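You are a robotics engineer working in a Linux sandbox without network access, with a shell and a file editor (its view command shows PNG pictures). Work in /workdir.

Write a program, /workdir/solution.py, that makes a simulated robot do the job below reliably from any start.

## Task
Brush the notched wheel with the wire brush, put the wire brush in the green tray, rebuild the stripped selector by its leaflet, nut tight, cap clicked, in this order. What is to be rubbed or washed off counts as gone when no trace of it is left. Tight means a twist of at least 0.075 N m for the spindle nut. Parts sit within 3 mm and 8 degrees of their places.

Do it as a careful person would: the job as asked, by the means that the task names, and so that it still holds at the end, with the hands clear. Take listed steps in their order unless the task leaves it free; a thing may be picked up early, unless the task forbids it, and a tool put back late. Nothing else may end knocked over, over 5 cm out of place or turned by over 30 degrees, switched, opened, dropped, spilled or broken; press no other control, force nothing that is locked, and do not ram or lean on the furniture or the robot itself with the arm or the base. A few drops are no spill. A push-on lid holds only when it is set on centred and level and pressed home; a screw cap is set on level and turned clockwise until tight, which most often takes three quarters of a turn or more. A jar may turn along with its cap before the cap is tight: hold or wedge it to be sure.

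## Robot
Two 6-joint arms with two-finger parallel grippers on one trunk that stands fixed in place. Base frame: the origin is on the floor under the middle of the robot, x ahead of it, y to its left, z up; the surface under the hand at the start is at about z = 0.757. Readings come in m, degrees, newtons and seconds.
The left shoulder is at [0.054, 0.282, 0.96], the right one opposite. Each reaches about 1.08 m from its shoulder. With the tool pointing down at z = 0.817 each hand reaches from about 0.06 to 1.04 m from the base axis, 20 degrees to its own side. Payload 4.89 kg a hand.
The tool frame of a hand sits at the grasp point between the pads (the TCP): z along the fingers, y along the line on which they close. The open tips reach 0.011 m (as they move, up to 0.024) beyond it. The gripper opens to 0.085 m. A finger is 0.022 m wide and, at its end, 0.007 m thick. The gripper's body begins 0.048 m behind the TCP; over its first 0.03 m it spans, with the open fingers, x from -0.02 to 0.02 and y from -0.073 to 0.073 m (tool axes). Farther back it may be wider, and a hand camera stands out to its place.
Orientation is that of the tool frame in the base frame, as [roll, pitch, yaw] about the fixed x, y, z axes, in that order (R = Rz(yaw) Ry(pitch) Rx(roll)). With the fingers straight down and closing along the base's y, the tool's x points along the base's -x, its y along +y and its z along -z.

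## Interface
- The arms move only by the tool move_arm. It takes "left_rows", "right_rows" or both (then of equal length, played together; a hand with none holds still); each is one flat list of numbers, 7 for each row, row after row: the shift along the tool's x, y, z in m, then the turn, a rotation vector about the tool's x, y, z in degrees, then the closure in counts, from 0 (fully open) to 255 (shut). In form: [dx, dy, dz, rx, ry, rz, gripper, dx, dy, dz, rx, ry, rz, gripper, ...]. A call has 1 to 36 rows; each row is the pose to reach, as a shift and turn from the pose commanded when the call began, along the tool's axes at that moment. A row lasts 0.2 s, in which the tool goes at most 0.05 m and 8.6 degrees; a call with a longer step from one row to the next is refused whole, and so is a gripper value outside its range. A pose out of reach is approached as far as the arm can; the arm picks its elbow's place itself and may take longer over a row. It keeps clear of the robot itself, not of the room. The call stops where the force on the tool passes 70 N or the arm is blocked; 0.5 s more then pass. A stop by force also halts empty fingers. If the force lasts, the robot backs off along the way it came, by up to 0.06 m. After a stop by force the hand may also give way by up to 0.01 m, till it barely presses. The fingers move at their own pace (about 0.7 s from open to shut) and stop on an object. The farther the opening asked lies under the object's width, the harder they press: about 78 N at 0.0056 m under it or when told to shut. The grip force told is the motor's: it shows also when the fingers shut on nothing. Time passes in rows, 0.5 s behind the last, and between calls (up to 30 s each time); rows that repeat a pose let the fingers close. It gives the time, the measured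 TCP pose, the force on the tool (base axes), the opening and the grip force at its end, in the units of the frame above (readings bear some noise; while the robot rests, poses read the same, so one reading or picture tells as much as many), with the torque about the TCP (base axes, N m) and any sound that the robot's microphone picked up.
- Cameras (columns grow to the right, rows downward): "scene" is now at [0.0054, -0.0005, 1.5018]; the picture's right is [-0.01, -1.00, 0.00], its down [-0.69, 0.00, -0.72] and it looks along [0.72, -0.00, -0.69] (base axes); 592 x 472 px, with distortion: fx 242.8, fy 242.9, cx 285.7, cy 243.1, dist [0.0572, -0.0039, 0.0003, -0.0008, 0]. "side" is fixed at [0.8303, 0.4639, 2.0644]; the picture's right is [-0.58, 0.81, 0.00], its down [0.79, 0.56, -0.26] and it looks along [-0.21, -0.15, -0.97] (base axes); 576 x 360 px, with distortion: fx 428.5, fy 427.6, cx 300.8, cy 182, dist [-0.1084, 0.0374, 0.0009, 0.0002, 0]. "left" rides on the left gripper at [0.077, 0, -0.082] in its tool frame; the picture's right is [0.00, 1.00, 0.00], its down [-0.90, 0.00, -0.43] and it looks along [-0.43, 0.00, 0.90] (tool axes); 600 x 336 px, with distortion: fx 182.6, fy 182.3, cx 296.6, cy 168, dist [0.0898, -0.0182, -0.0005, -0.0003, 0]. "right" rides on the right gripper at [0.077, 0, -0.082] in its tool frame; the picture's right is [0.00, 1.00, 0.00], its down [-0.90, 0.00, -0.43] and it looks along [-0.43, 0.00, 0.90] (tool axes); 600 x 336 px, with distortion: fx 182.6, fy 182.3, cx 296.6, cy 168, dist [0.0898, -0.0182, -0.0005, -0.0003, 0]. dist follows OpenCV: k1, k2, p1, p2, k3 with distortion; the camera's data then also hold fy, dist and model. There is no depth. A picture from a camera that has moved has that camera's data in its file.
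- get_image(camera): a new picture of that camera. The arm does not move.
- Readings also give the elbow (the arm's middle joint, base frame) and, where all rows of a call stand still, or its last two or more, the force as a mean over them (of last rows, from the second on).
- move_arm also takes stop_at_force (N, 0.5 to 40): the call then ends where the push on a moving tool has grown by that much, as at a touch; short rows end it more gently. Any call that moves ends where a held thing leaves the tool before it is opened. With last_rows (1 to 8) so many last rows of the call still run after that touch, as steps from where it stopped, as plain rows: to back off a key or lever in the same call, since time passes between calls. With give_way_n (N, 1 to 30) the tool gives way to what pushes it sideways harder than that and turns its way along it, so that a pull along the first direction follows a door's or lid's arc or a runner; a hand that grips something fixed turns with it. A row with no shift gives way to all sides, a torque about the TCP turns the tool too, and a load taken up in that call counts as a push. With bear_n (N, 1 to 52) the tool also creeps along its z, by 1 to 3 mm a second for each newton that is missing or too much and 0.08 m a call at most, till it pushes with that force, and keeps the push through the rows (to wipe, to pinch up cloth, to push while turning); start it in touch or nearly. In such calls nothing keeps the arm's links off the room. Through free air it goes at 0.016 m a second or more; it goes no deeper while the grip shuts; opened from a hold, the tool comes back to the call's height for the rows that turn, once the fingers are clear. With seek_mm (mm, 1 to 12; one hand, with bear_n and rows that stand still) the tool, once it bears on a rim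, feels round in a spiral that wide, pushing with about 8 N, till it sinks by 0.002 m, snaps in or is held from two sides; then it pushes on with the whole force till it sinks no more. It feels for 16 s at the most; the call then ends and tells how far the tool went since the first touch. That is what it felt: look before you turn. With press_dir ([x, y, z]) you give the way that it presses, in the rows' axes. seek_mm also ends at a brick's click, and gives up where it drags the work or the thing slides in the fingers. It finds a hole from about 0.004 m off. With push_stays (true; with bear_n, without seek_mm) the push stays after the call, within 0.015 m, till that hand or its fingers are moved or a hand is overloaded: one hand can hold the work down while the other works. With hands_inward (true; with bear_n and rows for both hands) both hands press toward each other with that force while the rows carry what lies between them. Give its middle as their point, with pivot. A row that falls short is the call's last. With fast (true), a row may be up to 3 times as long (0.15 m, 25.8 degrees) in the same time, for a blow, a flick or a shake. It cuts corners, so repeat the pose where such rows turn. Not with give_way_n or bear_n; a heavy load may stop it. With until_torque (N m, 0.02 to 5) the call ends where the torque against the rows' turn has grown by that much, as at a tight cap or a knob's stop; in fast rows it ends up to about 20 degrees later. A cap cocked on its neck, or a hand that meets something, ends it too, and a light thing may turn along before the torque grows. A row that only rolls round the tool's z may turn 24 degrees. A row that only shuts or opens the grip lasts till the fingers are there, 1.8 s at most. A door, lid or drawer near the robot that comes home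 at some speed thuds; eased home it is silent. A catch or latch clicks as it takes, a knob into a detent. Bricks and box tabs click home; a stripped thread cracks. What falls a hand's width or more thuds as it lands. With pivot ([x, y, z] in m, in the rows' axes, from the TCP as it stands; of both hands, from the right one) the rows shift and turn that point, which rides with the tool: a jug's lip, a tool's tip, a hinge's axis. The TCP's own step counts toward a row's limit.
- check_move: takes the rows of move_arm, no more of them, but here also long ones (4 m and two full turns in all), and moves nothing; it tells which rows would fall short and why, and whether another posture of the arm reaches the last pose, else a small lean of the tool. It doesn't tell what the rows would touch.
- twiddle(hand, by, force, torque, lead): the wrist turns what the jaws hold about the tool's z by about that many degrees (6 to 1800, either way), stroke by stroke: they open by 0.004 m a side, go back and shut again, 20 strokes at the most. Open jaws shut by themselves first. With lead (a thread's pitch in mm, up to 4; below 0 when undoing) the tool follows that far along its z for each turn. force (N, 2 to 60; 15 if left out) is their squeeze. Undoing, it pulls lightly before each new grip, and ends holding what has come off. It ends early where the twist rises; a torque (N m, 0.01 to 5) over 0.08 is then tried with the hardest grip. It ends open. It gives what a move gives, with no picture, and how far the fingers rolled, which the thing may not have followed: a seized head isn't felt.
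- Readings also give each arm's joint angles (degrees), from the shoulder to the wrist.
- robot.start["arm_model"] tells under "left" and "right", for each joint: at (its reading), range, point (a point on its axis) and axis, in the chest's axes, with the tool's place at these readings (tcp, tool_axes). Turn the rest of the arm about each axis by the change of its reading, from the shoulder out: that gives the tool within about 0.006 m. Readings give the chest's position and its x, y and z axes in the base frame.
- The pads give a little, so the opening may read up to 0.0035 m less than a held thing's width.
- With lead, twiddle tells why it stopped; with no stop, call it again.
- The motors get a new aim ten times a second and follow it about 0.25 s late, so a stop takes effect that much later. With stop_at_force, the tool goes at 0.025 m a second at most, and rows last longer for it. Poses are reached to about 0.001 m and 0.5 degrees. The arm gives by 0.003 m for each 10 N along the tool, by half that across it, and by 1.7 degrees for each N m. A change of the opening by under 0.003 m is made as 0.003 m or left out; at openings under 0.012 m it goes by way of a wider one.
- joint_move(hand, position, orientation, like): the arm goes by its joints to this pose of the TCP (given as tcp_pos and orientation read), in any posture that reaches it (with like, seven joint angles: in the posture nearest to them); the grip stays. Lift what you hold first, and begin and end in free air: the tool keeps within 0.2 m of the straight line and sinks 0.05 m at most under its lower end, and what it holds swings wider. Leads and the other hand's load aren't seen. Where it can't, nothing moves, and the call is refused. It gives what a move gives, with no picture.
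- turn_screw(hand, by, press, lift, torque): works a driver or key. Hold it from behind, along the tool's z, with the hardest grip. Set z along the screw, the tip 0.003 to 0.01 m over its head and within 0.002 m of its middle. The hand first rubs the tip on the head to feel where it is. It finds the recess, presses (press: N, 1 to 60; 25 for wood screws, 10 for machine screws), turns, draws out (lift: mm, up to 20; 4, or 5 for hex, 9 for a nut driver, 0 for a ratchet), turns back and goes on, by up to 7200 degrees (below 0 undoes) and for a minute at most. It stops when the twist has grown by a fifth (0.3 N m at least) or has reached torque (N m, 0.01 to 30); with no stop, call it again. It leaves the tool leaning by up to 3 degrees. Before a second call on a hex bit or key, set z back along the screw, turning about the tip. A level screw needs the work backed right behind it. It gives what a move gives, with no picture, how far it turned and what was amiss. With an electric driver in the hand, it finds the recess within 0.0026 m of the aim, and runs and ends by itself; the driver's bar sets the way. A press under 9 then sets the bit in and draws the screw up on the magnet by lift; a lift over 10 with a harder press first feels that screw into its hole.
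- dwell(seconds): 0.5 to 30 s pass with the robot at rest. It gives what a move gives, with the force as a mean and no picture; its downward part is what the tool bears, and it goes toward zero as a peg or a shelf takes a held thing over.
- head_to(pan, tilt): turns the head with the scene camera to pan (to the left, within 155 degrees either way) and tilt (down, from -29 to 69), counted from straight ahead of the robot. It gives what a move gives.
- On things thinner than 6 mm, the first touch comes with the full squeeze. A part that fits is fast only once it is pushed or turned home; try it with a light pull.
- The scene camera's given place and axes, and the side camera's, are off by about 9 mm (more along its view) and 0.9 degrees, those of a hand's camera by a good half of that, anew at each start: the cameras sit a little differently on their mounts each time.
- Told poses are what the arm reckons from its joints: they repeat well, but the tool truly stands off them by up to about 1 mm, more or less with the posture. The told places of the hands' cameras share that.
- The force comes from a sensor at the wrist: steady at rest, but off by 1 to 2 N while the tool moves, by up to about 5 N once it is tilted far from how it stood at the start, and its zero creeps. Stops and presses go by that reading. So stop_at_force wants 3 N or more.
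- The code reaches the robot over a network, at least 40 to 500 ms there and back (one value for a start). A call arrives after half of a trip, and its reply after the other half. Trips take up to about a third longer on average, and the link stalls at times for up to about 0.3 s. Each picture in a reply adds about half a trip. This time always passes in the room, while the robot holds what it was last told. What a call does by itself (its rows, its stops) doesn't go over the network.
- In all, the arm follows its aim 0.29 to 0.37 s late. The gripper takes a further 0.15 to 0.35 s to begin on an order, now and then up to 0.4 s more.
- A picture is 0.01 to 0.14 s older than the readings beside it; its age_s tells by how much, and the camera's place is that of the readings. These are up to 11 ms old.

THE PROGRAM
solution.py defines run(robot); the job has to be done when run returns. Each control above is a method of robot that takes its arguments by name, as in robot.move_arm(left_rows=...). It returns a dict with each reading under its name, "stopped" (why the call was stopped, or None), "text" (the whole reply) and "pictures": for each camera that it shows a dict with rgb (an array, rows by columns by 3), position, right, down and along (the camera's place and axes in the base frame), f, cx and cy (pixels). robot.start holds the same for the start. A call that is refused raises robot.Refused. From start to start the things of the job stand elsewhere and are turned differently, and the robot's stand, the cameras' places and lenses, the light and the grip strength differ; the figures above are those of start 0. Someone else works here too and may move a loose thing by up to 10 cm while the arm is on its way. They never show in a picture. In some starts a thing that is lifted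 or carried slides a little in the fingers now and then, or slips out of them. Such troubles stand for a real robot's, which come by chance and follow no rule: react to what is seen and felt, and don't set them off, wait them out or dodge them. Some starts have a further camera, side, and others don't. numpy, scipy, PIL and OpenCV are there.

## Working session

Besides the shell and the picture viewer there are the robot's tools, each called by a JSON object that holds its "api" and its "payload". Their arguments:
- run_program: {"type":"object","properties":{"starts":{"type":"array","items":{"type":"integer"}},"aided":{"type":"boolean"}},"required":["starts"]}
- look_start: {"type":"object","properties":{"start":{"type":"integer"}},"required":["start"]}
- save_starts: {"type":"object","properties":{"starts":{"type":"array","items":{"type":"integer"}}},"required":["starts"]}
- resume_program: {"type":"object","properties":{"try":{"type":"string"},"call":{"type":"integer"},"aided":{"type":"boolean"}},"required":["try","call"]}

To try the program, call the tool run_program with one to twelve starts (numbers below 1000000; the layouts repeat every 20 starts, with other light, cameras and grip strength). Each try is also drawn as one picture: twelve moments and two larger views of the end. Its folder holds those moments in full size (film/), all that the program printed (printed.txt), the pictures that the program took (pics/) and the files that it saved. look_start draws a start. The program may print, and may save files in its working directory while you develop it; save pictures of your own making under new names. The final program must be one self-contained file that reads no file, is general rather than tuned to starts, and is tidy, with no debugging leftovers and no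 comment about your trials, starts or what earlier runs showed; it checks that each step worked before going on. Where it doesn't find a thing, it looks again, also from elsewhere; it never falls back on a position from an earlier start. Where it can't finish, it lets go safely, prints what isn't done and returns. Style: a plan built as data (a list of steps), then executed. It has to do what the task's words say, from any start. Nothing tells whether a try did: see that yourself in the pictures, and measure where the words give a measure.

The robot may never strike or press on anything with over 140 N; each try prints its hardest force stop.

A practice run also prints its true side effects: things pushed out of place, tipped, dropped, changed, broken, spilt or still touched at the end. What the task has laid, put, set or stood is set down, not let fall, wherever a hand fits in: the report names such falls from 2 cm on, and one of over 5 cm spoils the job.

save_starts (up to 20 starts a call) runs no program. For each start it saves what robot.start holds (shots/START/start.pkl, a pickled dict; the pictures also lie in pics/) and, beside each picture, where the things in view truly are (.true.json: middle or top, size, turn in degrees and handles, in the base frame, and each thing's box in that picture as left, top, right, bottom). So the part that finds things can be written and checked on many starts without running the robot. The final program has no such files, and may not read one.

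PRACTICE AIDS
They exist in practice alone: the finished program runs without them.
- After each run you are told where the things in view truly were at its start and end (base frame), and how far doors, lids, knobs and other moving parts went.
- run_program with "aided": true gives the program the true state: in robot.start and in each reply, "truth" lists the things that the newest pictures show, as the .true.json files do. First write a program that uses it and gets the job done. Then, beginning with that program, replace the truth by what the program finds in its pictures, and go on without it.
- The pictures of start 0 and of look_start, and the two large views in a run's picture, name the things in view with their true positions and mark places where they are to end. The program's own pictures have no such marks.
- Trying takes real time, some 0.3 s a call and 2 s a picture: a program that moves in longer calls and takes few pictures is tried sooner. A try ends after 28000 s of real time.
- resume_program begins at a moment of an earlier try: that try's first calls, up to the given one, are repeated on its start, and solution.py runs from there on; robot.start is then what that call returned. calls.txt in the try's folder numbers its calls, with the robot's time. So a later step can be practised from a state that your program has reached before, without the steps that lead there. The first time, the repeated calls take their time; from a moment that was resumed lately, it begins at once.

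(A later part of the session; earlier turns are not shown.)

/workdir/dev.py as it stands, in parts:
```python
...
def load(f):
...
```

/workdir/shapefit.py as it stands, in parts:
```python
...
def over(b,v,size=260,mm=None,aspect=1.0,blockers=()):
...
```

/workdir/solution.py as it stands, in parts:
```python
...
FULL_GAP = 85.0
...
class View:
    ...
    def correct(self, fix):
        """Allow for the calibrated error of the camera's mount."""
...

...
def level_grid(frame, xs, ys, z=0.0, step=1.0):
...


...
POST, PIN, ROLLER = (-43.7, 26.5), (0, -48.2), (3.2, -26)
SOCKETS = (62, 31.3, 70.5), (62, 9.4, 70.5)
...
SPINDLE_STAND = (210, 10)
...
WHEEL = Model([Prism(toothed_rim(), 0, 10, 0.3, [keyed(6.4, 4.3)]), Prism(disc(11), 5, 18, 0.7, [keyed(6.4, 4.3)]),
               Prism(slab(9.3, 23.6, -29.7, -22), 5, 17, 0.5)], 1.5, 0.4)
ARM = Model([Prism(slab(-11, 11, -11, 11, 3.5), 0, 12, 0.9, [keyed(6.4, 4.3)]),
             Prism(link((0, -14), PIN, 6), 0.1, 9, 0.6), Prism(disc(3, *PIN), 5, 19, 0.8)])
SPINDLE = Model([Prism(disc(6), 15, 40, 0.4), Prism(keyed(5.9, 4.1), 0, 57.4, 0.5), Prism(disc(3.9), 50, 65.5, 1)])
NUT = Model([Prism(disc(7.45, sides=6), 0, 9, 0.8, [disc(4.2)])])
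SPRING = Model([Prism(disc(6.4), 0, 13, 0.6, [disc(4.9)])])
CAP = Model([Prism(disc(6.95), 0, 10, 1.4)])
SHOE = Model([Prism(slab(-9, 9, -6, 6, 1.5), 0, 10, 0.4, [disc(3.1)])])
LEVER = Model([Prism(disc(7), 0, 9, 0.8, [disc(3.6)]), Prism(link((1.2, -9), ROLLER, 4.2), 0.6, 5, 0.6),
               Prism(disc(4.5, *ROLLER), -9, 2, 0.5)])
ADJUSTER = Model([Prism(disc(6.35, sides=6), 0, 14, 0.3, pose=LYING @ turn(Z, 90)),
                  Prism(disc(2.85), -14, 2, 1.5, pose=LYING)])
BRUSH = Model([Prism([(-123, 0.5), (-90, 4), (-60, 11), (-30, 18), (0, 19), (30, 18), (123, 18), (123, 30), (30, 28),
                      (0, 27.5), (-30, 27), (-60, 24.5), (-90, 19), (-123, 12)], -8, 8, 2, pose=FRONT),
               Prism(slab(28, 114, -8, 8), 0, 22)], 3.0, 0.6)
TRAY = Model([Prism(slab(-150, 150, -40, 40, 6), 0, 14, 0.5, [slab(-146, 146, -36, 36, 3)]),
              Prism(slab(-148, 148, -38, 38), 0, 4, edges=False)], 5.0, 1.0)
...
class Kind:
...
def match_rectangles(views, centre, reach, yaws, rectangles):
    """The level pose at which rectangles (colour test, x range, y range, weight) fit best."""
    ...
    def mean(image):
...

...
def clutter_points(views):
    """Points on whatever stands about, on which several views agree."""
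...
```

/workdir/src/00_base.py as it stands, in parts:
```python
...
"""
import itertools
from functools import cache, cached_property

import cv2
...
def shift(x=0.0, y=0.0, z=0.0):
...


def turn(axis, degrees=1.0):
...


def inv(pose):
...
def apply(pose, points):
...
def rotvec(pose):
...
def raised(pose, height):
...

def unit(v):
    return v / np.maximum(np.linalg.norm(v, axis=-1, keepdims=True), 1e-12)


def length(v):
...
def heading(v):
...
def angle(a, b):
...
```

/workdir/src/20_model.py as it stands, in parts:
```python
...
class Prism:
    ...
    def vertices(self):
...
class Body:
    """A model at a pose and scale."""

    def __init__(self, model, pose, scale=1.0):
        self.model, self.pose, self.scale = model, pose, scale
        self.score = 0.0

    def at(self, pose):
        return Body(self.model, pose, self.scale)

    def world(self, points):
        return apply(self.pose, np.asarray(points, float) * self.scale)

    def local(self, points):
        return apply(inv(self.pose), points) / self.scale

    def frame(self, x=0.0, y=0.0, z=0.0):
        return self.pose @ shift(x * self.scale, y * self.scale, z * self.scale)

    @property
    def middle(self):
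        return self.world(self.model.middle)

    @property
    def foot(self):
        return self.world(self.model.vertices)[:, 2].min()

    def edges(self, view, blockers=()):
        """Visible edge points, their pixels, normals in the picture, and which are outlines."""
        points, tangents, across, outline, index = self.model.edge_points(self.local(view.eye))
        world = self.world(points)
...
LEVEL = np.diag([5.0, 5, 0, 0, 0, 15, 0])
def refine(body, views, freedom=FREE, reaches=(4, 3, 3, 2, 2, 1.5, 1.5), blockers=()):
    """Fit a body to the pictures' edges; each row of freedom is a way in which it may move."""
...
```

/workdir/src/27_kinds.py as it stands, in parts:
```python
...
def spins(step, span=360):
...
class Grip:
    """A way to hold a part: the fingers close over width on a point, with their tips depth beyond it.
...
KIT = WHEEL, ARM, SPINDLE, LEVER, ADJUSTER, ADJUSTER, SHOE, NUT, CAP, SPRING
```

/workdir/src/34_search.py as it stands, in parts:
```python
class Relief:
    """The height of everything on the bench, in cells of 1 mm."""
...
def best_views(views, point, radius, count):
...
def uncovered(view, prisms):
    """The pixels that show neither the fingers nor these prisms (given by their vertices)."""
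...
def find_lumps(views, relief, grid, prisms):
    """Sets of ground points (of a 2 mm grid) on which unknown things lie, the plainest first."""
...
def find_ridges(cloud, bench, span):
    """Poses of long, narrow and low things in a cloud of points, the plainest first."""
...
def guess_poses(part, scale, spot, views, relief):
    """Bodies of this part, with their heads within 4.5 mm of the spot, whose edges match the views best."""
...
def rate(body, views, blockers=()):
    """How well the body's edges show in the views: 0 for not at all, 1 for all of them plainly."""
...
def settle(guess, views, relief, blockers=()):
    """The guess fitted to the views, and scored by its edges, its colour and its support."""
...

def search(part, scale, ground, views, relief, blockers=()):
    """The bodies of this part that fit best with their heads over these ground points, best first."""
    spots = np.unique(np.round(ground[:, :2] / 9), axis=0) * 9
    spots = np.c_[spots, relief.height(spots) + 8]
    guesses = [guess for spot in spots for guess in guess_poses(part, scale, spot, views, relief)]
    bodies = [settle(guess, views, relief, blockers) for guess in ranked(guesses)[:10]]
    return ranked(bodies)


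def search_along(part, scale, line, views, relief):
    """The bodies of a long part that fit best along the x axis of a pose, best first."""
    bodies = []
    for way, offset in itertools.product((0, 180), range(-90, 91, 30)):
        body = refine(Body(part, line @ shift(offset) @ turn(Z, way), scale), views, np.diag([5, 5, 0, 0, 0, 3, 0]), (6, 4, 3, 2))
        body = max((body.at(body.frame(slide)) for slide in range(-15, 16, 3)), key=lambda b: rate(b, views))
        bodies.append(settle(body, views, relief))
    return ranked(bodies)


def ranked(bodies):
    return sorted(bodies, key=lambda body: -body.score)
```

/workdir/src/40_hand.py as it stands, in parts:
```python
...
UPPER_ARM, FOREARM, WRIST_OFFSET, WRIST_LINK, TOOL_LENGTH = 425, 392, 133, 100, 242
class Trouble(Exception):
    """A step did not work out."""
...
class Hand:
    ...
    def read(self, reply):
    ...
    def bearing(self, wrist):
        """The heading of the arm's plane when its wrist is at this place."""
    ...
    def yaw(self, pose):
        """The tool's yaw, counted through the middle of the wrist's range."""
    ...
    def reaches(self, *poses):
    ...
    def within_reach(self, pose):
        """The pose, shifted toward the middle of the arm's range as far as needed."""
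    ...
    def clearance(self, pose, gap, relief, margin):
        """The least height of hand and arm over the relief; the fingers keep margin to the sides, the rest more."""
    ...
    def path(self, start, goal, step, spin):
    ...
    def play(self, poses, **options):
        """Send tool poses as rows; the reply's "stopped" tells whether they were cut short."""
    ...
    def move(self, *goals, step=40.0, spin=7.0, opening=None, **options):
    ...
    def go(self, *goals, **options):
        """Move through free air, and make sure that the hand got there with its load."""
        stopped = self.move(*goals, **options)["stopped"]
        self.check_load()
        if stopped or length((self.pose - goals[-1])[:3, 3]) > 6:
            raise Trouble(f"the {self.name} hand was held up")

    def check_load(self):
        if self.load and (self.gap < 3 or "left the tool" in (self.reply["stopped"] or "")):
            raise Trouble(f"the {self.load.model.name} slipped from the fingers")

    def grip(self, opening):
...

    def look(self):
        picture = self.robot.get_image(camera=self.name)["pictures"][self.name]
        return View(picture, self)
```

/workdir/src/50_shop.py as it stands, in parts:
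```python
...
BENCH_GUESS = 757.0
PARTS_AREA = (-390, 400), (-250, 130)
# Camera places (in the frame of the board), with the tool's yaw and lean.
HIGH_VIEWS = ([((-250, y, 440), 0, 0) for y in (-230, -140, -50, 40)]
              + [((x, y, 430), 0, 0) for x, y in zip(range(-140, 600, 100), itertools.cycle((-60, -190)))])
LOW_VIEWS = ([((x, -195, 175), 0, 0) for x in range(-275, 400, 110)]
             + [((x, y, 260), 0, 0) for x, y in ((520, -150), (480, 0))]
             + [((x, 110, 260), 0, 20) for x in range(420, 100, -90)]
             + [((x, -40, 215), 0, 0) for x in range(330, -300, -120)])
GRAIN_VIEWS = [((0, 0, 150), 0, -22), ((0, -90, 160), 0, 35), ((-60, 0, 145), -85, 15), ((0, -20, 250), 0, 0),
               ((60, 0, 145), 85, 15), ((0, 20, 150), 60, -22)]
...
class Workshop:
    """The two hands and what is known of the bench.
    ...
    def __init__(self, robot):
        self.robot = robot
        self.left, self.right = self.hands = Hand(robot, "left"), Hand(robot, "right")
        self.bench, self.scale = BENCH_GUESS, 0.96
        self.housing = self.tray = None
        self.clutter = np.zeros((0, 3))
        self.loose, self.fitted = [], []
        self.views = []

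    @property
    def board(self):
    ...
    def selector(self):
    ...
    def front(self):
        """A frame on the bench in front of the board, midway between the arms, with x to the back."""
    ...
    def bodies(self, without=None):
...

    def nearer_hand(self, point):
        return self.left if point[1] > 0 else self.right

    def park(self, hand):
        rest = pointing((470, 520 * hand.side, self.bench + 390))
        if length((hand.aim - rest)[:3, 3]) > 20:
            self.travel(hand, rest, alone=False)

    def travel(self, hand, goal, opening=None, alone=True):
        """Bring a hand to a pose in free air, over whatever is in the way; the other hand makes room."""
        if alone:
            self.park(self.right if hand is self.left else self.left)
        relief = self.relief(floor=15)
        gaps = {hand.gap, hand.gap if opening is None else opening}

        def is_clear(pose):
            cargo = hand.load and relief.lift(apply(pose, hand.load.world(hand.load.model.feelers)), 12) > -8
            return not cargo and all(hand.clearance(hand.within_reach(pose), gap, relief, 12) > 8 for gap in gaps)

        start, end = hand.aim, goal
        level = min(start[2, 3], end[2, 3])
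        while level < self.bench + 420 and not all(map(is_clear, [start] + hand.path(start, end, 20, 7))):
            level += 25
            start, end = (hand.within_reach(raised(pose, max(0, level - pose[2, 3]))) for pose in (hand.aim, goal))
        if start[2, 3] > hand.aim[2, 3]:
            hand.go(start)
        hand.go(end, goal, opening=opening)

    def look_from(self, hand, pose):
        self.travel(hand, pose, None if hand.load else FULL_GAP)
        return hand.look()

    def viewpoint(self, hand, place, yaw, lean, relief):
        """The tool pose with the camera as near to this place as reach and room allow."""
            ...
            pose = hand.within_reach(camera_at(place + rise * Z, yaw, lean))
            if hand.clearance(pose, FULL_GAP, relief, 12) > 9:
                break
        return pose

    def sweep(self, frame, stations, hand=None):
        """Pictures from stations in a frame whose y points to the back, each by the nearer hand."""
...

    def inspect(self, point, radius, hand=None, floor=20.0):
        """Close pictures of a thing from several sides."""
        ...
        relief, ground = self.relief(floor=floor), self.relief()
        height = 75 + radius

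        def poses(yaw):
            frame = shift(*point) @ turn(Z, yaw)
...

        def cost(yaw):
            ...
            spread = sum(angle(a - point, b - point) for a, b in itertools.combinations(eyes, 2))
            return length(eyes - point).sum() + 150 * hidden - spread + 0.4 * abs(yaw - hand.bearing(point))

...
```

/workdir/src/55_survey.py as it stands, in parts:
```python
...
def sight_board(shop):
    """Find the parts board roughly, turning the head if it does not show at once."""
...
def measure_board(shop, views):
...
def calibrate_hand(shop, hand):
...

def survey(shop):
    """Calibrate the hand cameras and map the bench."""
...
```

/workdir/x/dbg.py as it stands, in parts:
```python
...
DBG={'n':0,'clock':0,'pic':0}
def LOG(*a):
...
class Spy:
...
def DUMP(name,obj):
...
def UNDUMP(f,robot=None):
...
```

```bash
cd /workdir && python3 - <<'EOF'
s=open('src/34_search.py').read()
a=s.index("def search(");b=s.index("def search_along")
s=s[:a]+'''def search(parts, scale, ground, views, relief):
    """The bodies of these parts that fit best with their heads over these ground points, best first."""
    spots = np.unique(np.round(ground[:, :2] / 9), axis=0) * 9
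    spots = np.c_[spots, relief.height(spots) + 8]
    guesses = [ranked(guess for spot in spots for guess in guess_poses(part, scale, spot, views, relief)) for part in parts]
    guesses = [guess for some in guesses for guess in some[:10 if some and some[0].model.radius > 18 else 4]]
    best = max((guess.likeness for guess in guesses), default=0)
    return ranked(settle(guess, views, relief) for guess in guesses if guess.likeness > 0.55 * best)


'''+s[b:]
s=s.replace("key=lambda body: -body.score)\n","key=lambda body: -body.likeness)\n")
s+='''
def levelled(body, views, relief):
    """The body set flat on the ground, if the views show it nearly so."""
    axes = np.r_[body.pose[:3, :3].T, -body.pose[:3, :3].T]
    up = axes[axes[:, 2].argmax()]
    if angle(up, Z) > max(4.5, 90 / body.model.radius):
        return body
    flat = body.at(shift(*body.middle) @ turn(unit(np.cross(up, Z)), angle(up, Z)) @ shift(*-body.middle) @ body.pose)
    lift = relief.lift(flat.world(flat.model.skin)) + 0.5 * flat.model.cell
    if abs(lift) > 2.5:
        return body
    return body.at(refine(flat.at(raised(flat.pose, lift)), views, LEVEL, (2, 1.5, 1.5)).pose)

'''
open('src/34_search.py','w').write(s)

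s=open('src/20_model.py').read()
s=s.replace('''    """A model at a pose and scale."""

    def __init__(self, model, pose, scale=1.0):
        self.model, self.pose, self.scale = model, pose, scale
        self.score = 0.0

    def at(self, pose):
        return Body(self.model, pose, self.scale)
''','''    """A model at a pose and scale; score tells how well it matched the pictures."""

    def __init__(self, model, pose, scale=1.0, score=0.0):
        self.model, self.pose, self.scale, self.score = model, pose, scale, score

    def at(self, pose):
        return Body(self.model, pose, self.scale, self.score)

    @property
    def likeness(self):
        """The score against the least that a real thing earns; small models match by chance more easily."""
        return self.score / (0.13 + 0.8 / np.sqrt(self.model.radius))

    @property
    def hulls(self):
        return [self.world(prism.vertices()) for prism in self.model.prisms]
''')
open('src/20_model.py','w').write(s)

s=open('src/50_shop.py').read()
s=s.replace('''        gaps = {hand.gap, hand.gap if opening is None else opening}

        def is_clear(pose):
            cargo = hand.load and relief.lift(apply(pose, hand.load.world(hand.load.model.feelers)), 12) > -8
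            return not cargo and all(hand.clearance(hand.within_reach(pose), gap, relief, 12) > 8 for gap in gaps)
''','''        gaps = {hand.gap, hand.gap if opening is None else opening}

        def is_clear(pose):
            return all(hand.is_clear(hand.within_reach(pose), relief, gap) for gap in gaps)
''')
s=s.replace('''        if length((hand.aim - rest)[:3, 3]) > 20:''','''        if length((hand.aim - rest)[:3, 3]) > 20 and not hand.load:''')
s=s.replace('''        return hand.look()

''','''        view = hand.look()
        if hand.load:
            view.free = uncovered(view, hand.held.hulls)
        return view

''')
s=s.replace("if hand.clearance(pose, FULL_GAP, relief, 12) > 9:","if hand.is_clear(raised(pose, -1), relief, hand.gap if hand.load else FULL_GAP):")
s=s.replace("def inspect(self, point, radius, hand=None, floor=20.0):","def inspect(self, point, radius, hand=None, floor=20.0, facing=None):")
s=s.replace('''        height = 75 + radius
''','''        height = 75 + radius
        facing = hand.bearing(point) if facing is None else facing
''').replace("0.4 * abs(yaw - hand.bearing(point))","0.4 * abs(yaw - facing)")
s=s.replace('''        return self.left if point[1] > 0 else self.right
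''','''        """The hand to look at this point with: an empty one, and the nearer of two."""
        return min(self.hands, key=lambda hand: (bool(hand.load), length(hand.base - point)))
''')
s=s.replace('''    def nearer_hand(''','''    def ground(self):
        return Relief(self.bench, [body for body in (self.board, *self.selector, self.tray) if body])

    def nearer_hand(''')
s=s.replace('''        self.views = []
''','')
open('src/50_shop.py','w').write(s)

s=open('src/40_hand.py').read()
s=s.replace('''    @property
    def held(self):
        return self.load.at(self.pose @ self.load.pose)
''','''    def is_clear(self, pose, relief, gap):
        """Whether hand, arm and load have room to spare at this pose."""
        if self.load and relief.lift(apply(pose, self.load.world(self.load.model.feelers)), 12) > -8:
            return False
        return self.clearance(pose, gap, relief, 12) > 8

    def strain(self, pose):
        """A cost for the tool's lean, the wrist's turn and the arm's stretch."""
        wrist = apply(pose, -TOOL_LENGTH * Z)
        return angle(pose[:3, 2], -Z) / 4 + abs(self.yaw(pose) - self.bearing(wrist)) / 15 + length(wrist - self.base) / 40

    @property
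    def held(self):
        return self.load.at(self.pose @ self.load.pose)

    def holding(self, pose):
        """The tool pose that brings the load to this pose."""
        return pose @ inv(self.load.pose)
''')
s=s.replace('''    def check_load(self):
        if self.load and (self.gap < 3 or "left the tool" in (self.reply["stopped"] or "")):
            raise Trouble(f"the {self.load.model.name} slipped from the fingers")
''','''    def touch(self, goal, force=4, step=1.0):
        """Creep toward the goal; tells whether something was touched on the way."""
        stopped = self.move(goal, step=step, spin=1.0, stop_at_force=force)["stopped"]
        self.check_load()
        return bool(stopped)

    def bear(self, force, rows=3, **options):
        """Press on the spot."""
        reply = self.play([self.aim] * rows, bear_n=force, **options)
        self.check_load()
        return reply

    @property
    def lost_load(self):
        return bool(self.load) and (self.gap < 3 or "left the tool" in (self.reply["stopped"] or ""))

    def check_load(self):
        if self.lost_load:
            raise Trouble(f"the {self.load.model.name} slipped from the fingers")
''')
open('src/40_hand.py','w').write(s)

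s=open('src/55_survey.py').read()
a=s.index("def survey(")
s=s[:a]+'''def sight_tray(shop, views):
    fit, pose = match_rectangles(views, (700, -100, shop.bench + 6), 750, range(-180, 0, 3),
                                 [(is_green, (-144, 144), (-38, 38), 1.0)])
    if fit > 0.85:
        tray = Body(TRAY, raised(pose, -6), shop.scale)
        shop.tray = refine(tray, best_views(views, tray.middle, 100, 5), np.diag([8, 8, 0, 0, 0, 3, 0]), (8, 6, 4, 3, 2, 2))
    return fit > 0.85


def map_bench(shop):
    """Find the board and the tray, map the clutter round them and calibrate the hand cameras."""
    sight_board(shop)
    for hand in shop.hands:
        hand.go(hand.within_reach(raised(hand.aim, shop.bench + 390 - hand.aim[2, 3])))
    views = shop.sweep(shop.housing.pose, HIGH_VIEWS)
    measure_board(shop, views)
    shop.clutter = np.vstack([clutter_points([v for v in views if v.hand is hand], shop.bench + 60) for hand in shop.hands])
    shop.bench = np.mean([calibrate_hand(shop, hand) for hand in sorted(shop.hands, key=lambda h: abs(h.aim[1, 3]))])
    for view in views:
        view.correct(view.hand.fix)
    shop.housing = shop.housing.at(raised(shop.housing.pose, shop.bench - shop.board.foot))
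    measure_board(shop, views)
    if not sight_tray(shop, views):
        raise Trouble("the green tray is not in sight")


def take_stock(shop):
    """Find the brush and the selector's parts."""
    views = shop.sweep(shop.housing.pose, LOW_VIEWS)
    measure_board(shop, views)
    shop.housing = refine(shop.housing, best_views(views, shop.housing.middle, 70, 6), LEVEL)
    sight_tray(shop, views)
    shop.loose = [Body(SPINDLE, shop.housing.frame(*SPINDLE_STAND), shop.scale)]
    cloud = clutter_points(views, shop.bench)
    clutter = np.vstack([shop.clutter, cloud[cloud[:, 2] > shop.bench + 15]])
    x, y, z = shop.housing.local(clutter).T
    shop.clutter = clutter[(np.abs(x - 10) > 350) | (y > 100) | (z > 120)]
    explain_clutter(shop, shop.tray)
    spot_brush(shop, views, cloud)
    spot_parts(shop, views, level_grid(shop.housing.pose, *PARTS_AREA, 0, 2))


def explain_clutter(shop, body):
    """Take a recognised thing out of the clutter."""
    outside = np.abs(body.local(shop.clutter) - body.model.middle) - (body.model.high - body.model.middle)
    shop.clutter = shop.clutter[outside.max(1) > 14]


def missing_parts(shop):
    missing = list(KIT)
    for body in (*shop.loose, *shop.fitted, shop.left.load, shop.right.load):
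        if body and body.model in missing:
            missing.remove(body.model)
    return missing


def spot_brush(shop, views, cloud):
    """Look closely at the ridges in the cloud until one proves to be the brush."""
    ground, lines = shop.ground(), []
    for line in find_ridges(cloud[cloud[:, 2] > ground.height(cloud, 4) + 6], shop.bench, 220 * shop.scale):
        if all(length((line - other)[:3, 3]) > 60 for other in lines):
            lines.append(line)
    guesses = [search_along(BRUSH, shop.scale, line, best_views(views, line[:3, 3], 100, 3), ground)[0] for line in lines[:4]]
    for guess in ranked(guesses)[:2]:
        brush = search_along(BRUSH, shop.scale, guess.pose, shop.inspect(guess.middle, 100), ground)[0]
        if brush.likeness > 1:
            shop.loose.append(brush)
            return explain_clutter(shop, brush)


def spot_parts(shop, views, grid):
    """Look closely at whatever lies on the grid until no part is missing."""
    ground = shop.ground()
    hulls = [hull for body in shop.bodies() for hull in body.hulls][1:]

    def is_unknown(lump):
        return np.mean(known.height(lump, 8) > ground.height(lump, 8) + 2) < 0.6

    known = shop.relief()
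    lumps = list(filter(is_unknown, find_lumps(views, ground, grid, hulls)))
    count = len(missing_parts(shop))
    for lump in sorted(lumps[:count], key=lambda lump: lump[0, 1]) + lumps[count:count + 8]:
        if missing_parts(shop) and is_unknown(lump):
            middle = lump.mean(0)
            close = shop.inspect(middle + 6 * Z, 0.7 * length(lump - middle).max(), floor=40)
            parts = [part for part in dict.fromkeys(KIT) if len(lump) > 4 * (part.radius - 15)]
            for body in search(parts, shop.scale, lump, close, ground)[:1]:
                is_new = all(length(body.middle - other.middle) > 8 for other in shop.loose)
                if body.likeness > 1 and is_new and body.model in missing_parts(shop):
                    shop.loose.append(levelled(body, close, ground))
                    known = shop.relief()


def confirm(shop, body):
    """A fresh fit of a body that is believed to lie there, or None."""
    part, ground = body.model, shop.ground()
    views = shop.inspect((body.middle + body.world(part.head)) / 2, min(part.radius, 100))
    found = [settle(body, views, ground)]
    if found[0].likeness < 1.1 or found[0].score < 0.8 * body.score or not body.score:
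        around = level_grid(shift(*body.middle), *[(-part.radius - 12, part.radius + 12)] * 2, 0, 6).reshape(-1, 3)
        found += (search_along(part, shop.scale, body.pose, views, ground) if part is BRUSH
                  else search([part], shop.scale, around, views, ground))
    others = Relief(shop.bench, [other for other in shop.loose if other is not body])
    best = ranked(b for b in found if b is found[0] or others.height(b.middle) < b.middle[2])[0]
    return levelled(best, views, ground) if best.likeness > 1 else None


def locate(shop, part):
    """Where a loose part lies now; if it is not where it was, search round that place and then all over."""
    frames = [(shop.housing.pose, LOW_VIEWS, PARTS_AREA), (shop.housing.frame(40, -40, -20), LOW_VIEWS, WIDE_AREA)]
    while True:
        for body in [body for body in shop.loose if body.model is part][::-1]:
            fresh = confirm(shop, body)
            shop.loose.remove(body)
            if fresh:
                shop.loose.append(fresh)
                return fresh
            if len(frames) == 2:
                place = shift(*body.middle[:2], shop.bench) @ turn(Z, heading(shop.housing.pose[:3, 0]))
                frames.insert(0, (place, NEAR_VIEWS, NEAR_AREA))
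        if not frames:
            raise Lost(f"the {part.name} is not to be found")
        frame, stations, area = frames.pop(0)
        views = shop.sweep(frame, stations)
        if part is BRUSH:
            spot_brush(shop, views, clutter_points(views, shop.bench))
        else:
            spot_parts(shop, views, level_grid(frame, *area, 0, 2))

'''
s=s.replace('''    frames = [(shop.housing.pose, LOW_VIEWS, PARTS_AREA), (shop.housing.frame(40, -40, -20), LOW_VIEWS, WIDE_AREA)]
    while True:
''','''    place = shop.housing.pose
    for extent in ("near", "board", "wide", None):
''').replace('''            if len(frames) == 2:
                place = shift(*body.middle[:2], shop.bench) @ turn(Z, heading(shop.housing.pose[:3, 0]))
                frames.insert(0, (place, NEAR_VIEWS, NEAR_AREA))
        if not frames:
''','''            place = shop.housing.frame(*shop.housing.local(body.middle)[:2])
        if extent is None:
''').replace('''        frame, stations, area = frames.pop(0)
''','''        frame, stations, area = {"near": (place, NEAR_VIEWS, NEAR_AREA), "board": (shop.housing.pose, LOW_VIEWS, PARTS_AREA),
                                 "wide": (shop.housing.frame(-40, -50, 20), LOW_VIEWS, WIDE_AREA)}[extent]
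''').replace("raise Lost(","raise Trouble(")
open('src/55_survey.py','w').write(s)
s=open('src/50_shop.py').read()
s=s.replace('''(-250, 130)
''','''(-250, 130)
NEAR_AREA = (-170, 170), (-170, 170)
WIDE_AREA = (-400, 600), (-300, 320)
''').replace('''GRAIN_VIEWS = ''','''NEAR_VIEWS = [((x, y, 200), 0, 0) for x, y in ((-100, -140), (0, -140), (100, -140), (100, 0), (0, 0), (-100, 0))]
GRAIN_VIEWS = ''')
open('src/50_shop.py','w').write(s)
EOF
cat > src/60_handle.py <<'EOF'

# ---------------------------------------------------------------- taking and setting down

STAND_OFF = 25.0
Hold = namedtuple("Hold", "cost hand body grip opening")


def ways_to_hold(body, grips, hands, relief, seat=None):
    """The holds that have room at the body (and reach its seat, if one is given), the best first."""
    holds = []
    for twin, grip in itertools.product([body.at(body.pose @ scaled(t, body.scale)) for t in body.model.twins], grips):
        tool, width = grip.tool(twin), grip.width * body.scale
        if angle(tool[:3, 2], -Z) > 62:
            continue
        way_in = [tool @ shift(0, 0, -back) for back in (0, 8, STAND_OFF)]
        later = [] if seat is None else [raised(grip.tool(twin.at(seat)), height) for height in (0, 70)]
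        for hand in hands:
            if not hand.reaches(*way_in, raised(tool, STAND_OFF), *later) or hand.clearance(tool, width, relief, 0) < 0.2:
                continue
            for room, margin, cost in ((4, 3, 0), (3, 1, 8), (1.5, 1, 20)):
                if all(hand.clearance(pose, width + 2 * room, relief, margin) > 0.2 for pose in way_in):
                    cost += grip.cost + sum(hand.strain(pose) for pose in [tool] + later[:1])
                    holds.append(Hold(cost, hand, twin, grip, width + 2 * room))
                    break
    return sorted(holds, key=lambda hold: hold.cost)


def free_places(shop, body, relief):
    """The body, turned as it is, on free spots of the bench in front of the board."""
    for aside, back in itertools.product((0, 70, -70, 140, -140, 210), (0, -35)):
        spot = apply(shop.front, (back, aside, 0))
        placed = body.at(shift(*spot - [*body.middle[:2], body.foot]) @ body.pose)
        points = placed.world(body.model.feelers)
        if relief.height(points, 30).max() < shop.bench + 1 and apply(inv(shop.front), points)[:, 0].min() > -80:
            yield placed


def plan_move(shop, body, grips, hands, seat):
    """A hold and a place on the bench that bring the body nearer to being taken with one of the grips."""
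    part, relief = body.model, shop.relief(without=body)
    holds = ways_to_hold(body, part.carries, [hand for hand in shop.hands if not hand.load], relief)
    plans = []
    for rest, spin in itertools.product(part.rests, spins(30)):
        placed = next(free_places(shop, body.at(shop.front @ spin @ rest), relief), None)
        turns_left = round(angle(rest[:3, 2], Z) / 90)
        then = placed and ([] if turns_left else ways_to_hold(placed, grips, hands, relief, seat))
        if not placed or not (turns_left or then):
            continue
        for hold in holds:
            tool = hold.grip.tool(placed)
            if angle(tool[:3, 2], -Z) > 62:
                continue
            drop = max(0.0, 0.5 - hold.hand.clearance(tool, hold.opening, relief, 1))
            if drop < 9:
                cost = hold.cost + hold.hand.strain(tool) + 4 * drop + (200 * turns_left or then[0].cost)
                plans.append((cost, hold, placed.pose))
    if not plans:
        raise Trouble(f"no hand can get at the {part.name}")
    return min(plans, key=lambda plan: plan[0])[1:]


def pick(shop, body, hold):
    hand, tool, name = hold.hand, hold.grip.tool(hold.body), body.model.name
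    ready = tool @ shift(0, 0, -STAND_OFF)
    shop.travel(hand, ready, hold.opening)
    view = hand.look()
    seen = refine(body, [view], np.diag([3, 3, 0, 0, 0, 0, 0]), (2.5, 2, 1.5))
    if length(seen.middle - body.middle) > 2.5 or rate(seen, [view]) < 0.4 * body.score:
        raise Trouble(f"the {name} has been moved")
    hand.touch(tool, force=6, step=4)
    if length((hand.pose - tool)[:3, 3]) > 2:
        hand.go(ready, step=8)
        raise Trouble(f"the fingers met something at the {name}")
    hand.grip(0)
    if abs(hand.gap - hold.grip.width * body.scale) > 2:
        hand.grip(hold.opening)
        hand.go(ready, step=8)
        raise Trouble(f"the fingers missed the {name}")
    held = inv(tool) @ hold.body.pose
    held[:3, 3] += (inv(hand.pose) @ tool)[:3, 3] * [1, 0, 1]
    hand.load = hold.body.at(held)
    shop.loose.remove(body)
    hand.go(raised(hand.aim, STAND_OFF), step=5)


def let_go(hand):
    """Open the fingers a little and draw them back; gives the body where it was left."""
    body, hand.load = hand.held, None
    hand.grip(hand.gap + 7)
    hand.go(hand.aim @ shift(0, 0, -STAND_OFF), step=6)
    return body


def set_down(shop, hand, pose):
    """Lower the load to this pose until it bears, and leave it there."""
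    tool = hand.holding(pose)
    shop.travel(hand, raised(tool, 16))
    hand.touch(raised(tool, -4), step=1.5)
    body = let_go(hand)
    shop.loose.append(Body(body.model, pose, body.scale))


def make_ready(shop, part, grips, hands, seat=None):
    """Find a part, and move or turn it over until one of these hands can take it with one of these grips."""
    for _ in range(5):
        body = locate(shop, part)
        holds = ways_to_hold(body, grips, hands, shop.relief(without=body), seat)
        if holds:
            return body, holds[0]
        hold, place = plan_move(shop, body, grips, hands, seat)
        pick(shop, body, hold)
        set_down(shop, hold.hand, place)
    raise Trouble(f"the {part.name} does not come to lie right")


def fetch(shop, part, grips, hands, seat=None):
    """Take a part; gives the hand that holds it."""
    body, hold = make_ready(shop, part, grips, hands, seat)
    pick(shop, body, hold)
    return hold.hand


def empty_hand(shop, hand):
    """After trouble: note where a lost load fell, or set a held one down on the bench."""
    if hand.lost_load:
        body = let_go(hand)
        shop.loose.append(Body(body.model, raised(body.pose, shop.ground().lift(body.world(body.model.feelers))), body.scale))
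    elif hand.load:
        relief, body = shop.relief(), hand.held
        poses = [placed.pose for rest, spin in itertools.product(body.model.rests, spins(30))
                 for placed in itertools.islice(free_places(shop, body.at(shop.front @ spin @ rest), relief), 1)
                 if hand.clearance(hand.holding(placed.pose), hand.gap + 7, relief, 1) > -9]
        if not poses:
            raise Trouble(f"there is no room for the {body.model.name}")
        set_down(shop, hand, min(poses, key=lambda pose: hand.strain(hand.holding(pose))))

EOF
cat > src/70_brush.py <<'EOF'

# ---------------------------------------------------------------- brushing

NOTCHES = (-35.6, -17.8, 0, 17.8, 35.6)
WHEEL_GRIPS = [Grip((0, 0, 14.5), yaw, 22, cost=abs(yaw) / 4) for yaw in (-18, -33, -48)]
BRUSH_GRIPS = [Grip((60, 0, 22), yaw, 18, depth=10) for yaw in (0, 180)]
BRISTLES, STROKE = 70.0, 22.0


def over_tray(shop, hand):
    """The pose of the held brush on the tray's floor, turned the way that suits the hand."""
    poses = [shop.tray.frame(0, 0, 4) @ spin for spin in spins(180)]
    return min(poses, key=lambda pose: hand.strain(hand.holding(pose)))


def wait_over_tray(shop, hand):
    shop.travel(hand, hand.within_reach(hand.holding(raised(over_tray(shop, hand), 25))))


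def brushing_poses(shop, holder, brusher):
    """The wheel's pose for brushing, low over the bench, and the brush's pose on its rim."""
    relief, side = shop.relief(), holder.side
    bristles_ahead = turn(Z, 0 if brusher.load.pose[0, 0] < 0 else 180)
    for height, back, aside in itertools.product(range(50, 200, 15), (30, 60, 0, 90, -30), (0, 60, -60)):
        wheel = shop.front @ shift(back, aside, height) @ turn(X, -45 * side) @ turn(Z, 90 * side)
        rim = holder.load.at(wheel).frame(-38.5, 0, 5) @ turn(Z, -90 * side) @ turn(X, 90 * side)
        brush = rim @ bristles_ahead @ shift(-BRISTLES * shop.scale)
        strokes = [brush @ shift(way * STROKE) for way in (-1, 1)]
        if (all(holder.is_clear(holder.holding(wheel @ turn(Z, a)), relief, holder.gap) for a in NOTCHES[::2])
                and all(brusher.is_clear(brusher.holding(pose), relief, brusher.gap) for pose in strokes)
                and min(apply(pose, BRUSH.vertices)[:, 0].min() for pose in strokes) > 250):
            return wheel, brush
    raise Trouble("there is no room for brushing")


def dirty_notches(holder):
    holder.look()
    return []


def scrub(brusher, brush):
    """Rub the bristles to and fro over the rim with a steady push."""
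    def tool(along, height):
        return brusher.holding(brush @ shift(along, 0, height))

    brusher.go(tool(0, 6))
    if not brusher.touch(tool(0, -10), step=1.5):
        brusher.go(tool(0, 15))
        raise Trouble("the bristles missed the wheel")
    for _ in range(2):
        height = (inv(brush) @ brusher.held.pose)[2, 3]
        brusher.play([tool(STROKE * np.sin(row * np.pi / 3), height) for row in range(1, 37)], bear_n=5)
        brusher.check_load()
    brusher.go(tool(0, 15))


def brush_wheel(shop):
    brusher = shop.nearer_hand(shop.tray.middle)
    holder = shop.other(brusher)
    make_ready(shop, WHEEL, WHEEL_GRIPS, [holder])
    fetch(shop, BRUSH, BRUSH_GRIPS, [brusher])
    wait_over_tray(shop, brusher)
    fetch(shop, WHEEL, WHEEL_GRIPS, [holder])
    wheel, brush = brushing_poses(shop, holder, brusher)
    shop.travel(holder, holder.holding(wheel))
    ready = brusher.holding(brush @ shift(0, 0, 20))
    aside = shift(*170 * brusher.side * shop.front[:3, 1]) @ ready
    shop.travel(brusher, aside)
    notches = dirty_notches(holder) or NOTCHES
    try:
        for _ in range(4):
            check_hold(holder)
            brusher.go(ready)
            for notch in notches:
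                holder.go(holder.holding(wheel @ turn(Z, -notch)))
                scrub(brusher, brush)
            brusher.go(ready, aside)
            holder.go(holder.holding(wheel))
            notches = dirty_notches(holder)
            if not notches:
                break
    finally:
        brusher.move(aside)
    if notches:
        raise Trouble("some crust is left on the wheel")
    wait_over_tray(shop, brusher)
    empty_hand(shop, holder)


def stow_brush(shop):
    hand = next((hand for hand in shop.hands if hand.load), None)
    hand = hand or fetch(shop, BRUSH, BRUSH_GRIPS, [shop.nearer_hand(shop.tray.middle)])
    if not sight_tray(shop, shop.inspect(shop.tray.middle, 150, hand)):
        raise Trouble("the green tray is not in sight")
    check_hold(hand)
    set_down(shop, hand, over_tray(shop, hand))
    brush = locate(shop, BRUSH)
    if np.any(np.abs(shop.tray.local(brush.world(BRUSH.vertices))) > (148, 38, 42)):
        raise Trouble("the brush does not lie in the tray")

EOF
cat > src/80_fit.py <<'EOF'

# ---------------------------------------------------------------- fitting

def check_hold(hand):
    """See whether the load has slid between the pads, and allow for it."""
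    view, held = hand.look(), hand.held
    seen = refine(held, [view], np.array([np.r_[3 * hand.pose[:3, axis], 0, 0, 0, 0] for axis in (0, 1)]))
    slide = (seen.middle - held.middle) @ hand.pose[:3, 0]
    if abs(slide) > 8 / held.model.radius:
        hand.load = held.at(shift(slide) @ hand.load.pose)


def sight_selector(shop, hand, facing=None):
    """Measure the housing's place anew, and how far the wheel and the shift arm are turned on it."""
    views = shop.inspect(shop.housing.world((0, 0, 62)), 50, hand, facing=facing)
    housing = refine(shop.housing, views, np.diag([5, 5, 0, 0, 0, 3, 0]), (6, 4, 3, 2, 2, 1.5), shop.selector[1:])
    if rate(housing, views, shop.selector[1:]) < 0.1:
        raise Trouble("the housing is not where it was")
    shop.housing = housing
    return views


def push_home(hand, seat, way, stroke):
    """Push the load along a direction to its seat, from stroke before it; feel round if it catches on a rim."""
    def tool(back):
        return hand.holding(shift(*-way * back) @ seat)

    def is_home():
        return (seat - hand.held.pose)[:3, 3] @ way < 4

    for width in (3, 5, 0):
        hand.go(tool(stroke), step=6)
        if not width:
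            raise Trouble(f"the {hand.load.model.name} does not go home")
        check_hold(hand)
        hand.go(tool(stroke))
        hand.touch(tool(-4))
        for _ in range(2):
            if not is_home():
                hand.bear(8, seek_mm=width, press_dir=(way @ hand.aim[:3, :3]).tolist())
        if is_home():
            return


def put_on(shop, hand, seat, stroke):
    shop.travel(hand, hand.holding(raised(seat, stroke)))
    push_home(hand, seat, -Z, stroke)


def slide_in_arm(shop, hand, seat, stroke):
    """Feel for the floor of the housing's window, and slide the arm along it to the stop."""
    mouth = seat @ shift(0, -stroke)
    shop.travel(hand, hand.holding(mouth @ shift(0, -3, 6)))
    hand.go(hand.holding(raised(mouth, 4)))
    if not hand.touch(hand.holding(raised(mouth, -6)), force=3):
        raise Trouble("the shift arm found no floor")
    floor = (inv(seat) @ hand.held.pose)[2, 3]
    push_home(hand, raised(seat, floor + 1.5), seat[:3, 1], stroke)
    hand.touch(raised(hand.aim, -4), force=3)


def screw_on_nut(shop, hand, seat, stroke):
    shop.travel(hand, hand.holding(raised(seat, stroke)))
    check_hold(hand)
    hand.go(hand.holding(raised(seat, stroke)))
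    if not hand.touch(hand.holding(seat)):
        raise Trouble("the nut missed the spindle")
    for _ in range(6):
        if hand.twiddle(by=1080, force=15, torque=0.1, lead=1.25)["stopped"]:
            break


def put_on_lever(shop, hand, seat, stroke):
    """Lower the lever with its roller clear of the wheel, and swing it into the notch."""
    put_on(shop, hand, seat @ turn(Z, -9), stroke)
    hand.go(hand.holding(hand.held.pose @ turn(Z, 9)), spin=2)


def click_on_cap(shop, hand, seat, stroke):
    shop.travel(hand, hand.holding(raised(seat, stroke)))
    check_hold(hand)
    hand.go(hand.holding(raised(seat, stroke)))
    hand.touch(hand.holding(seat))
    for force, options in ((12, {}), (25, {"seek_mm": 3}), (45, {})):
        if hand.reply.get("heard") or hand.bear(force, 6, **options).get("heard"):
            hand.bear(force, 4)
            return
    hand.go(hand.holding(raised(seat, stroke)), step=4)
    raise Trouble("the cap did not click")


def put_on_shoe(shop, hand, seat, stroke):
    """Put the shoe on the pin, and bring the shift arm to the middle with it."""
    put_on(shop, hand, seat, stroke)
    hand.touch(hand.holding(shift(*-(inv(seat) @ hand.held.pose)[0, 3] * seat[:3, 0]) @ hand.held.pose), force=3)


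def plug_in(shop, hand, seat, stroke):
    shop.travel(hand, hand.holding(seat @ shift(stroke + 2)))
    push_home(hand, seat, -seat[:3, 0], stroke)


def fit(shop, part, seat, grips, method, stroke):
    """Fetch a part and bring it to its seat (in the housing's frame) by the method, which starts stroke before it."""
    seat = scaled(seat, shop.scale)
    hand = fetch(shop, part, grips, shop.hands, shop.housing.pose @ seat)
    sight_selector(shop, hand, hand.yaw(hand.holding(shop.housing.pose @ seat)))
    method(shop, hand, shop.housing.pose @ seat, stroke * shop.scale)
    shop.fitted.append(let_go(hand).at(seat))


def centre_wheel(shop):
    pass

EOF
cat > src/90_plan.py <<'EOF'

# ---------------------------------------------------------------- the plan

Step = namedtuple("Step", "title action details", defaults=[{}])
ADJUSTER_GRIPS = [Grip((7, 0, 0), 180, 12.7, ahead=6.5)]

PLAN = [
    Step("map the bench", map_bench),
    Step("find the parts", take_stock),
    Step("brush the notched wheel", brush_wheel),
    Step("put the wire brush in the green tray", stow_brush),
    Step("slide in the shift arm", fit, dict(
        part=ARM, seat=shift(0, 0, 25), method=slide_in_arm, stroke=36,
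        grips=[Grip((0, -42, 4.5), 90, 12, depth=3)])),
    Step("put in the spindle", fit, dict(
        part=SPINDLE, seat=shift(0, 0, 25), method=put_on, stroke=42,
        grips=[Grip((0, 0, 51), 90, 8.2, depth=6)])),
    Step("put on the notched wheel", fit, dict(
        part=WHEEL, seat=shift(0, 0, 65.5), method=put_on, stroke=30, grips=WHEEL_GRIPS)),
    Step("screw the nut tight", fit, dict(
        part=NUT, seat=shift(0, 0, 83.5) @ turn(Z, 90), method=screw_on_nut, stroke=12,
        grips=[Grip((0, 0, 5.5), 0, 12.9)])),
    Step("turn the wheel back to its middle notch", centre_wheel),
    Step("put on the spring", fit, dict(
        part=SPRING, seat=shift(*POST, 62.5) @ turn(Z, -31), method=put_on, stroke=32,
        grips=[Grip((0, 0, 9), 0, 12.8, depth=4, ahead=3), Grip((0, 0, 9), 180, 12.8, depth=4, ahead=-3)])),
    Step("put on the detent lever", fit, dict(
        part=LEVER, seat=shift(*POST, 75.3), method=put_on_lever, stroke=19,
        grips=[Grip((0, 0, 5), 97, 14, depth=3.2, ahead=2)])),
    Step("click on the cap", fit, dict(
        part=CAP, seat=shift(*POST, 84.5) @ turn(Z, 90), method=click_on_cap, stroke=10,
        grips=[Grip((0, 0, 5.5), 0, 13.9)])),
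    Step("put on the brass shoe", fit, dict(
        part=SHOE, seat=shift(*PIN, 34), method=put_on_shoe, stroke=14,
        grips=[Grip((0, 0, 5.5), 90, 18, ahead=5)])),
    *[Step(f"plug in the {which} cable adjuster", fit, dict(
        part=ADJUSTER, seat=shift(*socket) @ turn(X, 30), method=plug_in, stroke=18, grips=ADJUSTER_GRIPS))
      for which, socket in zip(("back", "front"), SOCKETS)],
]
ATTEMPTS = 5


def empty_hands(shop):
    for hand in sorted(shop.hands, key=lambda hand: not hand.lost_load):
        empty_hand(shop, hand)


def carry_out(shop, step):
    """Do a step, starting it afresh with empty hands after any trouble; tells whether it got done."""
    for attempt in range(ATTEMPTS):
        try:
            if attempt:
                empty_hands(shop)
            step.action(shop, **step.details)
            return True
        except (Trouble, shop.robot.Refused) as trouble:
            print(f"{step.title}: {trouble}")
    return False


def withdraw(shop):
    empty_hands(shop)
    for hand in shop.hands:
        shop.park(hand)


def run(robot):
    shop = Workshop(robot)
    undone = list(itertools.dropwhile(lambda step: carry_out(shop, step), PLAN))
    carry_out(shop, Step("withdraw the hands", withdraw))
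    print("Not done: " + "; ".join(step.title for step in undone) if undone else "All steps are done.")
EOF
python3 - <<'EOF'
s=open('/workdir/src/00_base.py').read()
s=s.replace("import itertools\n","import itertools\nfrom collections import namedtuple\n").replace('''def unit(v):''','''def scaled(pose, scale):
    return shift(*pose[:3, 3] * (scale - 1)) @ pose


def unit(v):''')
open('/workdir/src/00_base.py','w').write(s)
s=open('/workdir/src/40_hand.py').read()
s=s.replace('''    def look(self)''','''    def twiddle(self, **options):
        reply = self.read(self.robot.twiddle(hand=self.name, **options))
        self.aim, self.opening = self.pose, self.gap
        return reply

    def look(self)''')
open('/workdir/src/40_hand.py','w').write(s.rstrip()+'\n\n')
s=open('/workdir/src/50_shop.py').read()
s=s.replace("self.park(self.right if hand is self.left else self.left)","self.park(self.other(hand))").replace('''    def park(''','''    def other(self, hand):
        return self.right if hand is self.left else self.left

    def park(''')
open('/workdir/src/50_shop.py','w').write(s)
EOF
cat > x/trace.py <<'EOF'
import json,glob
def _wrap(name,after):
    f=globals()[name]
    def g(*a,**k):
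        r=f(*a,**k)
        try: after(r,*a,**k)
        except Exception: LOG('logfail',name,traceback.format_exc()[-300:])
        return r
    globals()[name]=g
def HF(p): return inv(DBG['shop'].housing.pose)@p
def D(b):
    if b is None: return 'None'
    p=HF(b.pose); return '%s L%.2f %s y%.0f t%.0f'%(b.model.name.split()[-1],b.likeness,apply(inv(DBG['shop'].housing.pose),b.middle).round(1),heading(p[:3,0]),angle(p[:3,2],Z))
def firsts(r):
    o={}
    for b in r: o.setdefault((b.model,round(angle(b.pose[:3,2],Z)/90)),b)
    return ' | '.join([D(r[0])]+['%s %.2f t%d'%(b.model.name.split()[-1],b.likeness,k[1]*90) for k,b in list(o.items())[1:3]]) if r else 'none'
_wrap('search',lambda r,*a:LOG(' search',firsts(r)))
_wrap('search_along',lambda r,*a:LOG(' along',D(r[0]),'rev %.2f'%max([b.likeness for b in r if b.pose[:3,0]@r[0].pose[:3,0]<0])))
_wrap('confirm',lambda r,shop,b:LOG(' confirm',D(r),'was',D(b)))
_wrap('plan_move',lambda r,*a:LOG(' plan_move cost %.0f'%r[0].cost,'to',D(r[0].body.at(r[1])),'tool tilt %.0f'%angle(r[0].grip.tool(r[0].body.at(r[1]))[:3,2],-Z)))
_pick=pick
def pick(shop,body,hold):
    g=hold.grip;LOG(' pick',hold.hand.name,D(body),'grip',g.point,g.yaw,g.lean,g.ahead,'open %.0f cost %.0f tilt %.0f'%(hold.opening,hold.cost,angle(g.tool(hold.body)[:3,2],-Z)))
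    DBG['rate']=1
    try: _pick(shop,body,hold)
    finally: DBG['rate']=0
    LOG('  gap %.1f of %.1f'%(hold.hand.gap,g.width*body.scale))
_wrap('rate',lambda r,b,*a:DBG.get('rate') and LOG('  rate %.2f'%r,apply(inv(DBG['shop'].housing.pose),b.middle).round(1)))
_ch=check_hold
def check_hold(hand,*a):
    p=hand.load.pose;r=_ch(hand,*a);LOG('  hold',(hand.load.pose-p)[:3,3],rotvec(hand.load.pose@inv(p)));DUMP('h%04d'%DBG['n'],hand.load.at(p));return r
_ss=sight_selector
def sight_selector(shop,*a,**k):
    p=shop.housing.pose;DBG['rate']=1
    try: r=_ss(shop,*a,**k)
    finally: DBG['rate']=0
    d=inv(p)@shop.housing.pose;LOG(' housing moved',d[:2,3],'%.2f'%rotvec(d)[2]);DUMP('v%04d'%DBG['n'],dict(shop=shop,views=r));return r
def _meth(n):
    f=getattr(Hand,n)
    def g(h,*a,**k):
        r=f(h,*a,**k)
        if h.load: p=HF(h.held.pose);LOG('  ',n,(p[:3,3]/h.load.scale).round(1),'y%.0f'%heading(p[:3,0]),'gap %.1f'%h.gap,'F',h.force,'Tz',h.torque[2])
        return r
    setattr(Hand,n,g)
for _n in('touch','bear','twiddle'):_meth(_n)
_print=print
def print(*a,**k):
    _print(*a,**k)
    if 'file' not in k: LOG('!!',*a)
def run(robot):
    cfg=json.load(open('/workdir/cfg.json'));spy=Spy(robot);first=0
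    try:
        if robot.start['clock']>5:
            for f in sorted(glob.glob('/workdir/runs/%s/c*.p'%cfg.get('from','*')))[::-1]:
                _,first,n,clock=os.path.basename(f)[:-2].split('_');first=int(first)
                if abs(float(clock)-robot.start['clock'])<cfg.get('slack',3):
                    shop=UNDUMP(f,spy)
                    if all(length(h.pose[:3,3]-np.array(robot.start[h.name+'_tcp_pos'])*1000)<3 for h in shop.hands): break
            else: LOG('no checkpoint',robot.start['clock']);return
            DBG['n']=int(n);LOG('resumed',f)
            for h in shop.hands: h.read(robot.start)
        else: shop=Workshop(spy)
        DBG['shop']=shop
        if 'experiment' in globals(): return experiment(shop)
        for i,step in list(enumerate(PLAN))[first:cfg.get('last',99)]:
            if i: shop.left.read(spy.dwell(seconds=0.5));DUMP('c_%d_%d_%.1f'%(i,DBG['n'],DBG['clock']),shop)
            LOG('STEP',i,step.title)
            if i in cfg.get('skip',[]): continue
            if not carry_out(shop,step): LOG('FAILED');break
        else: LOG('ALL DONE')
        shop.left.read(spy.dwell(seconds=0.5));DUMP('c_%d_%d_%.1f'%(i+1,DBG['n'],DBG['clock']),shop)
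        if cfg.get('last',99)>20:
            if shop.fitted: DUMP('final',dict(shop=shop,views=shop.inspect(shop.housing.world((0,0,62)),50)))
            carry_out(shop,Step('withdraw',withdraw))
        LOG('END',resource.getrusage(0).ru_maxrss>>10,'MB',[p.name for p in missing_parts(shop)])
    except Exception: LOG('CRASH',traceback.format_exc())
EOF
echo '{"last":7}' > cfg.json; ./build.sh x/dbg.py x/trace.py; wc -l solution.py
```

```text
2082 solution.py
```

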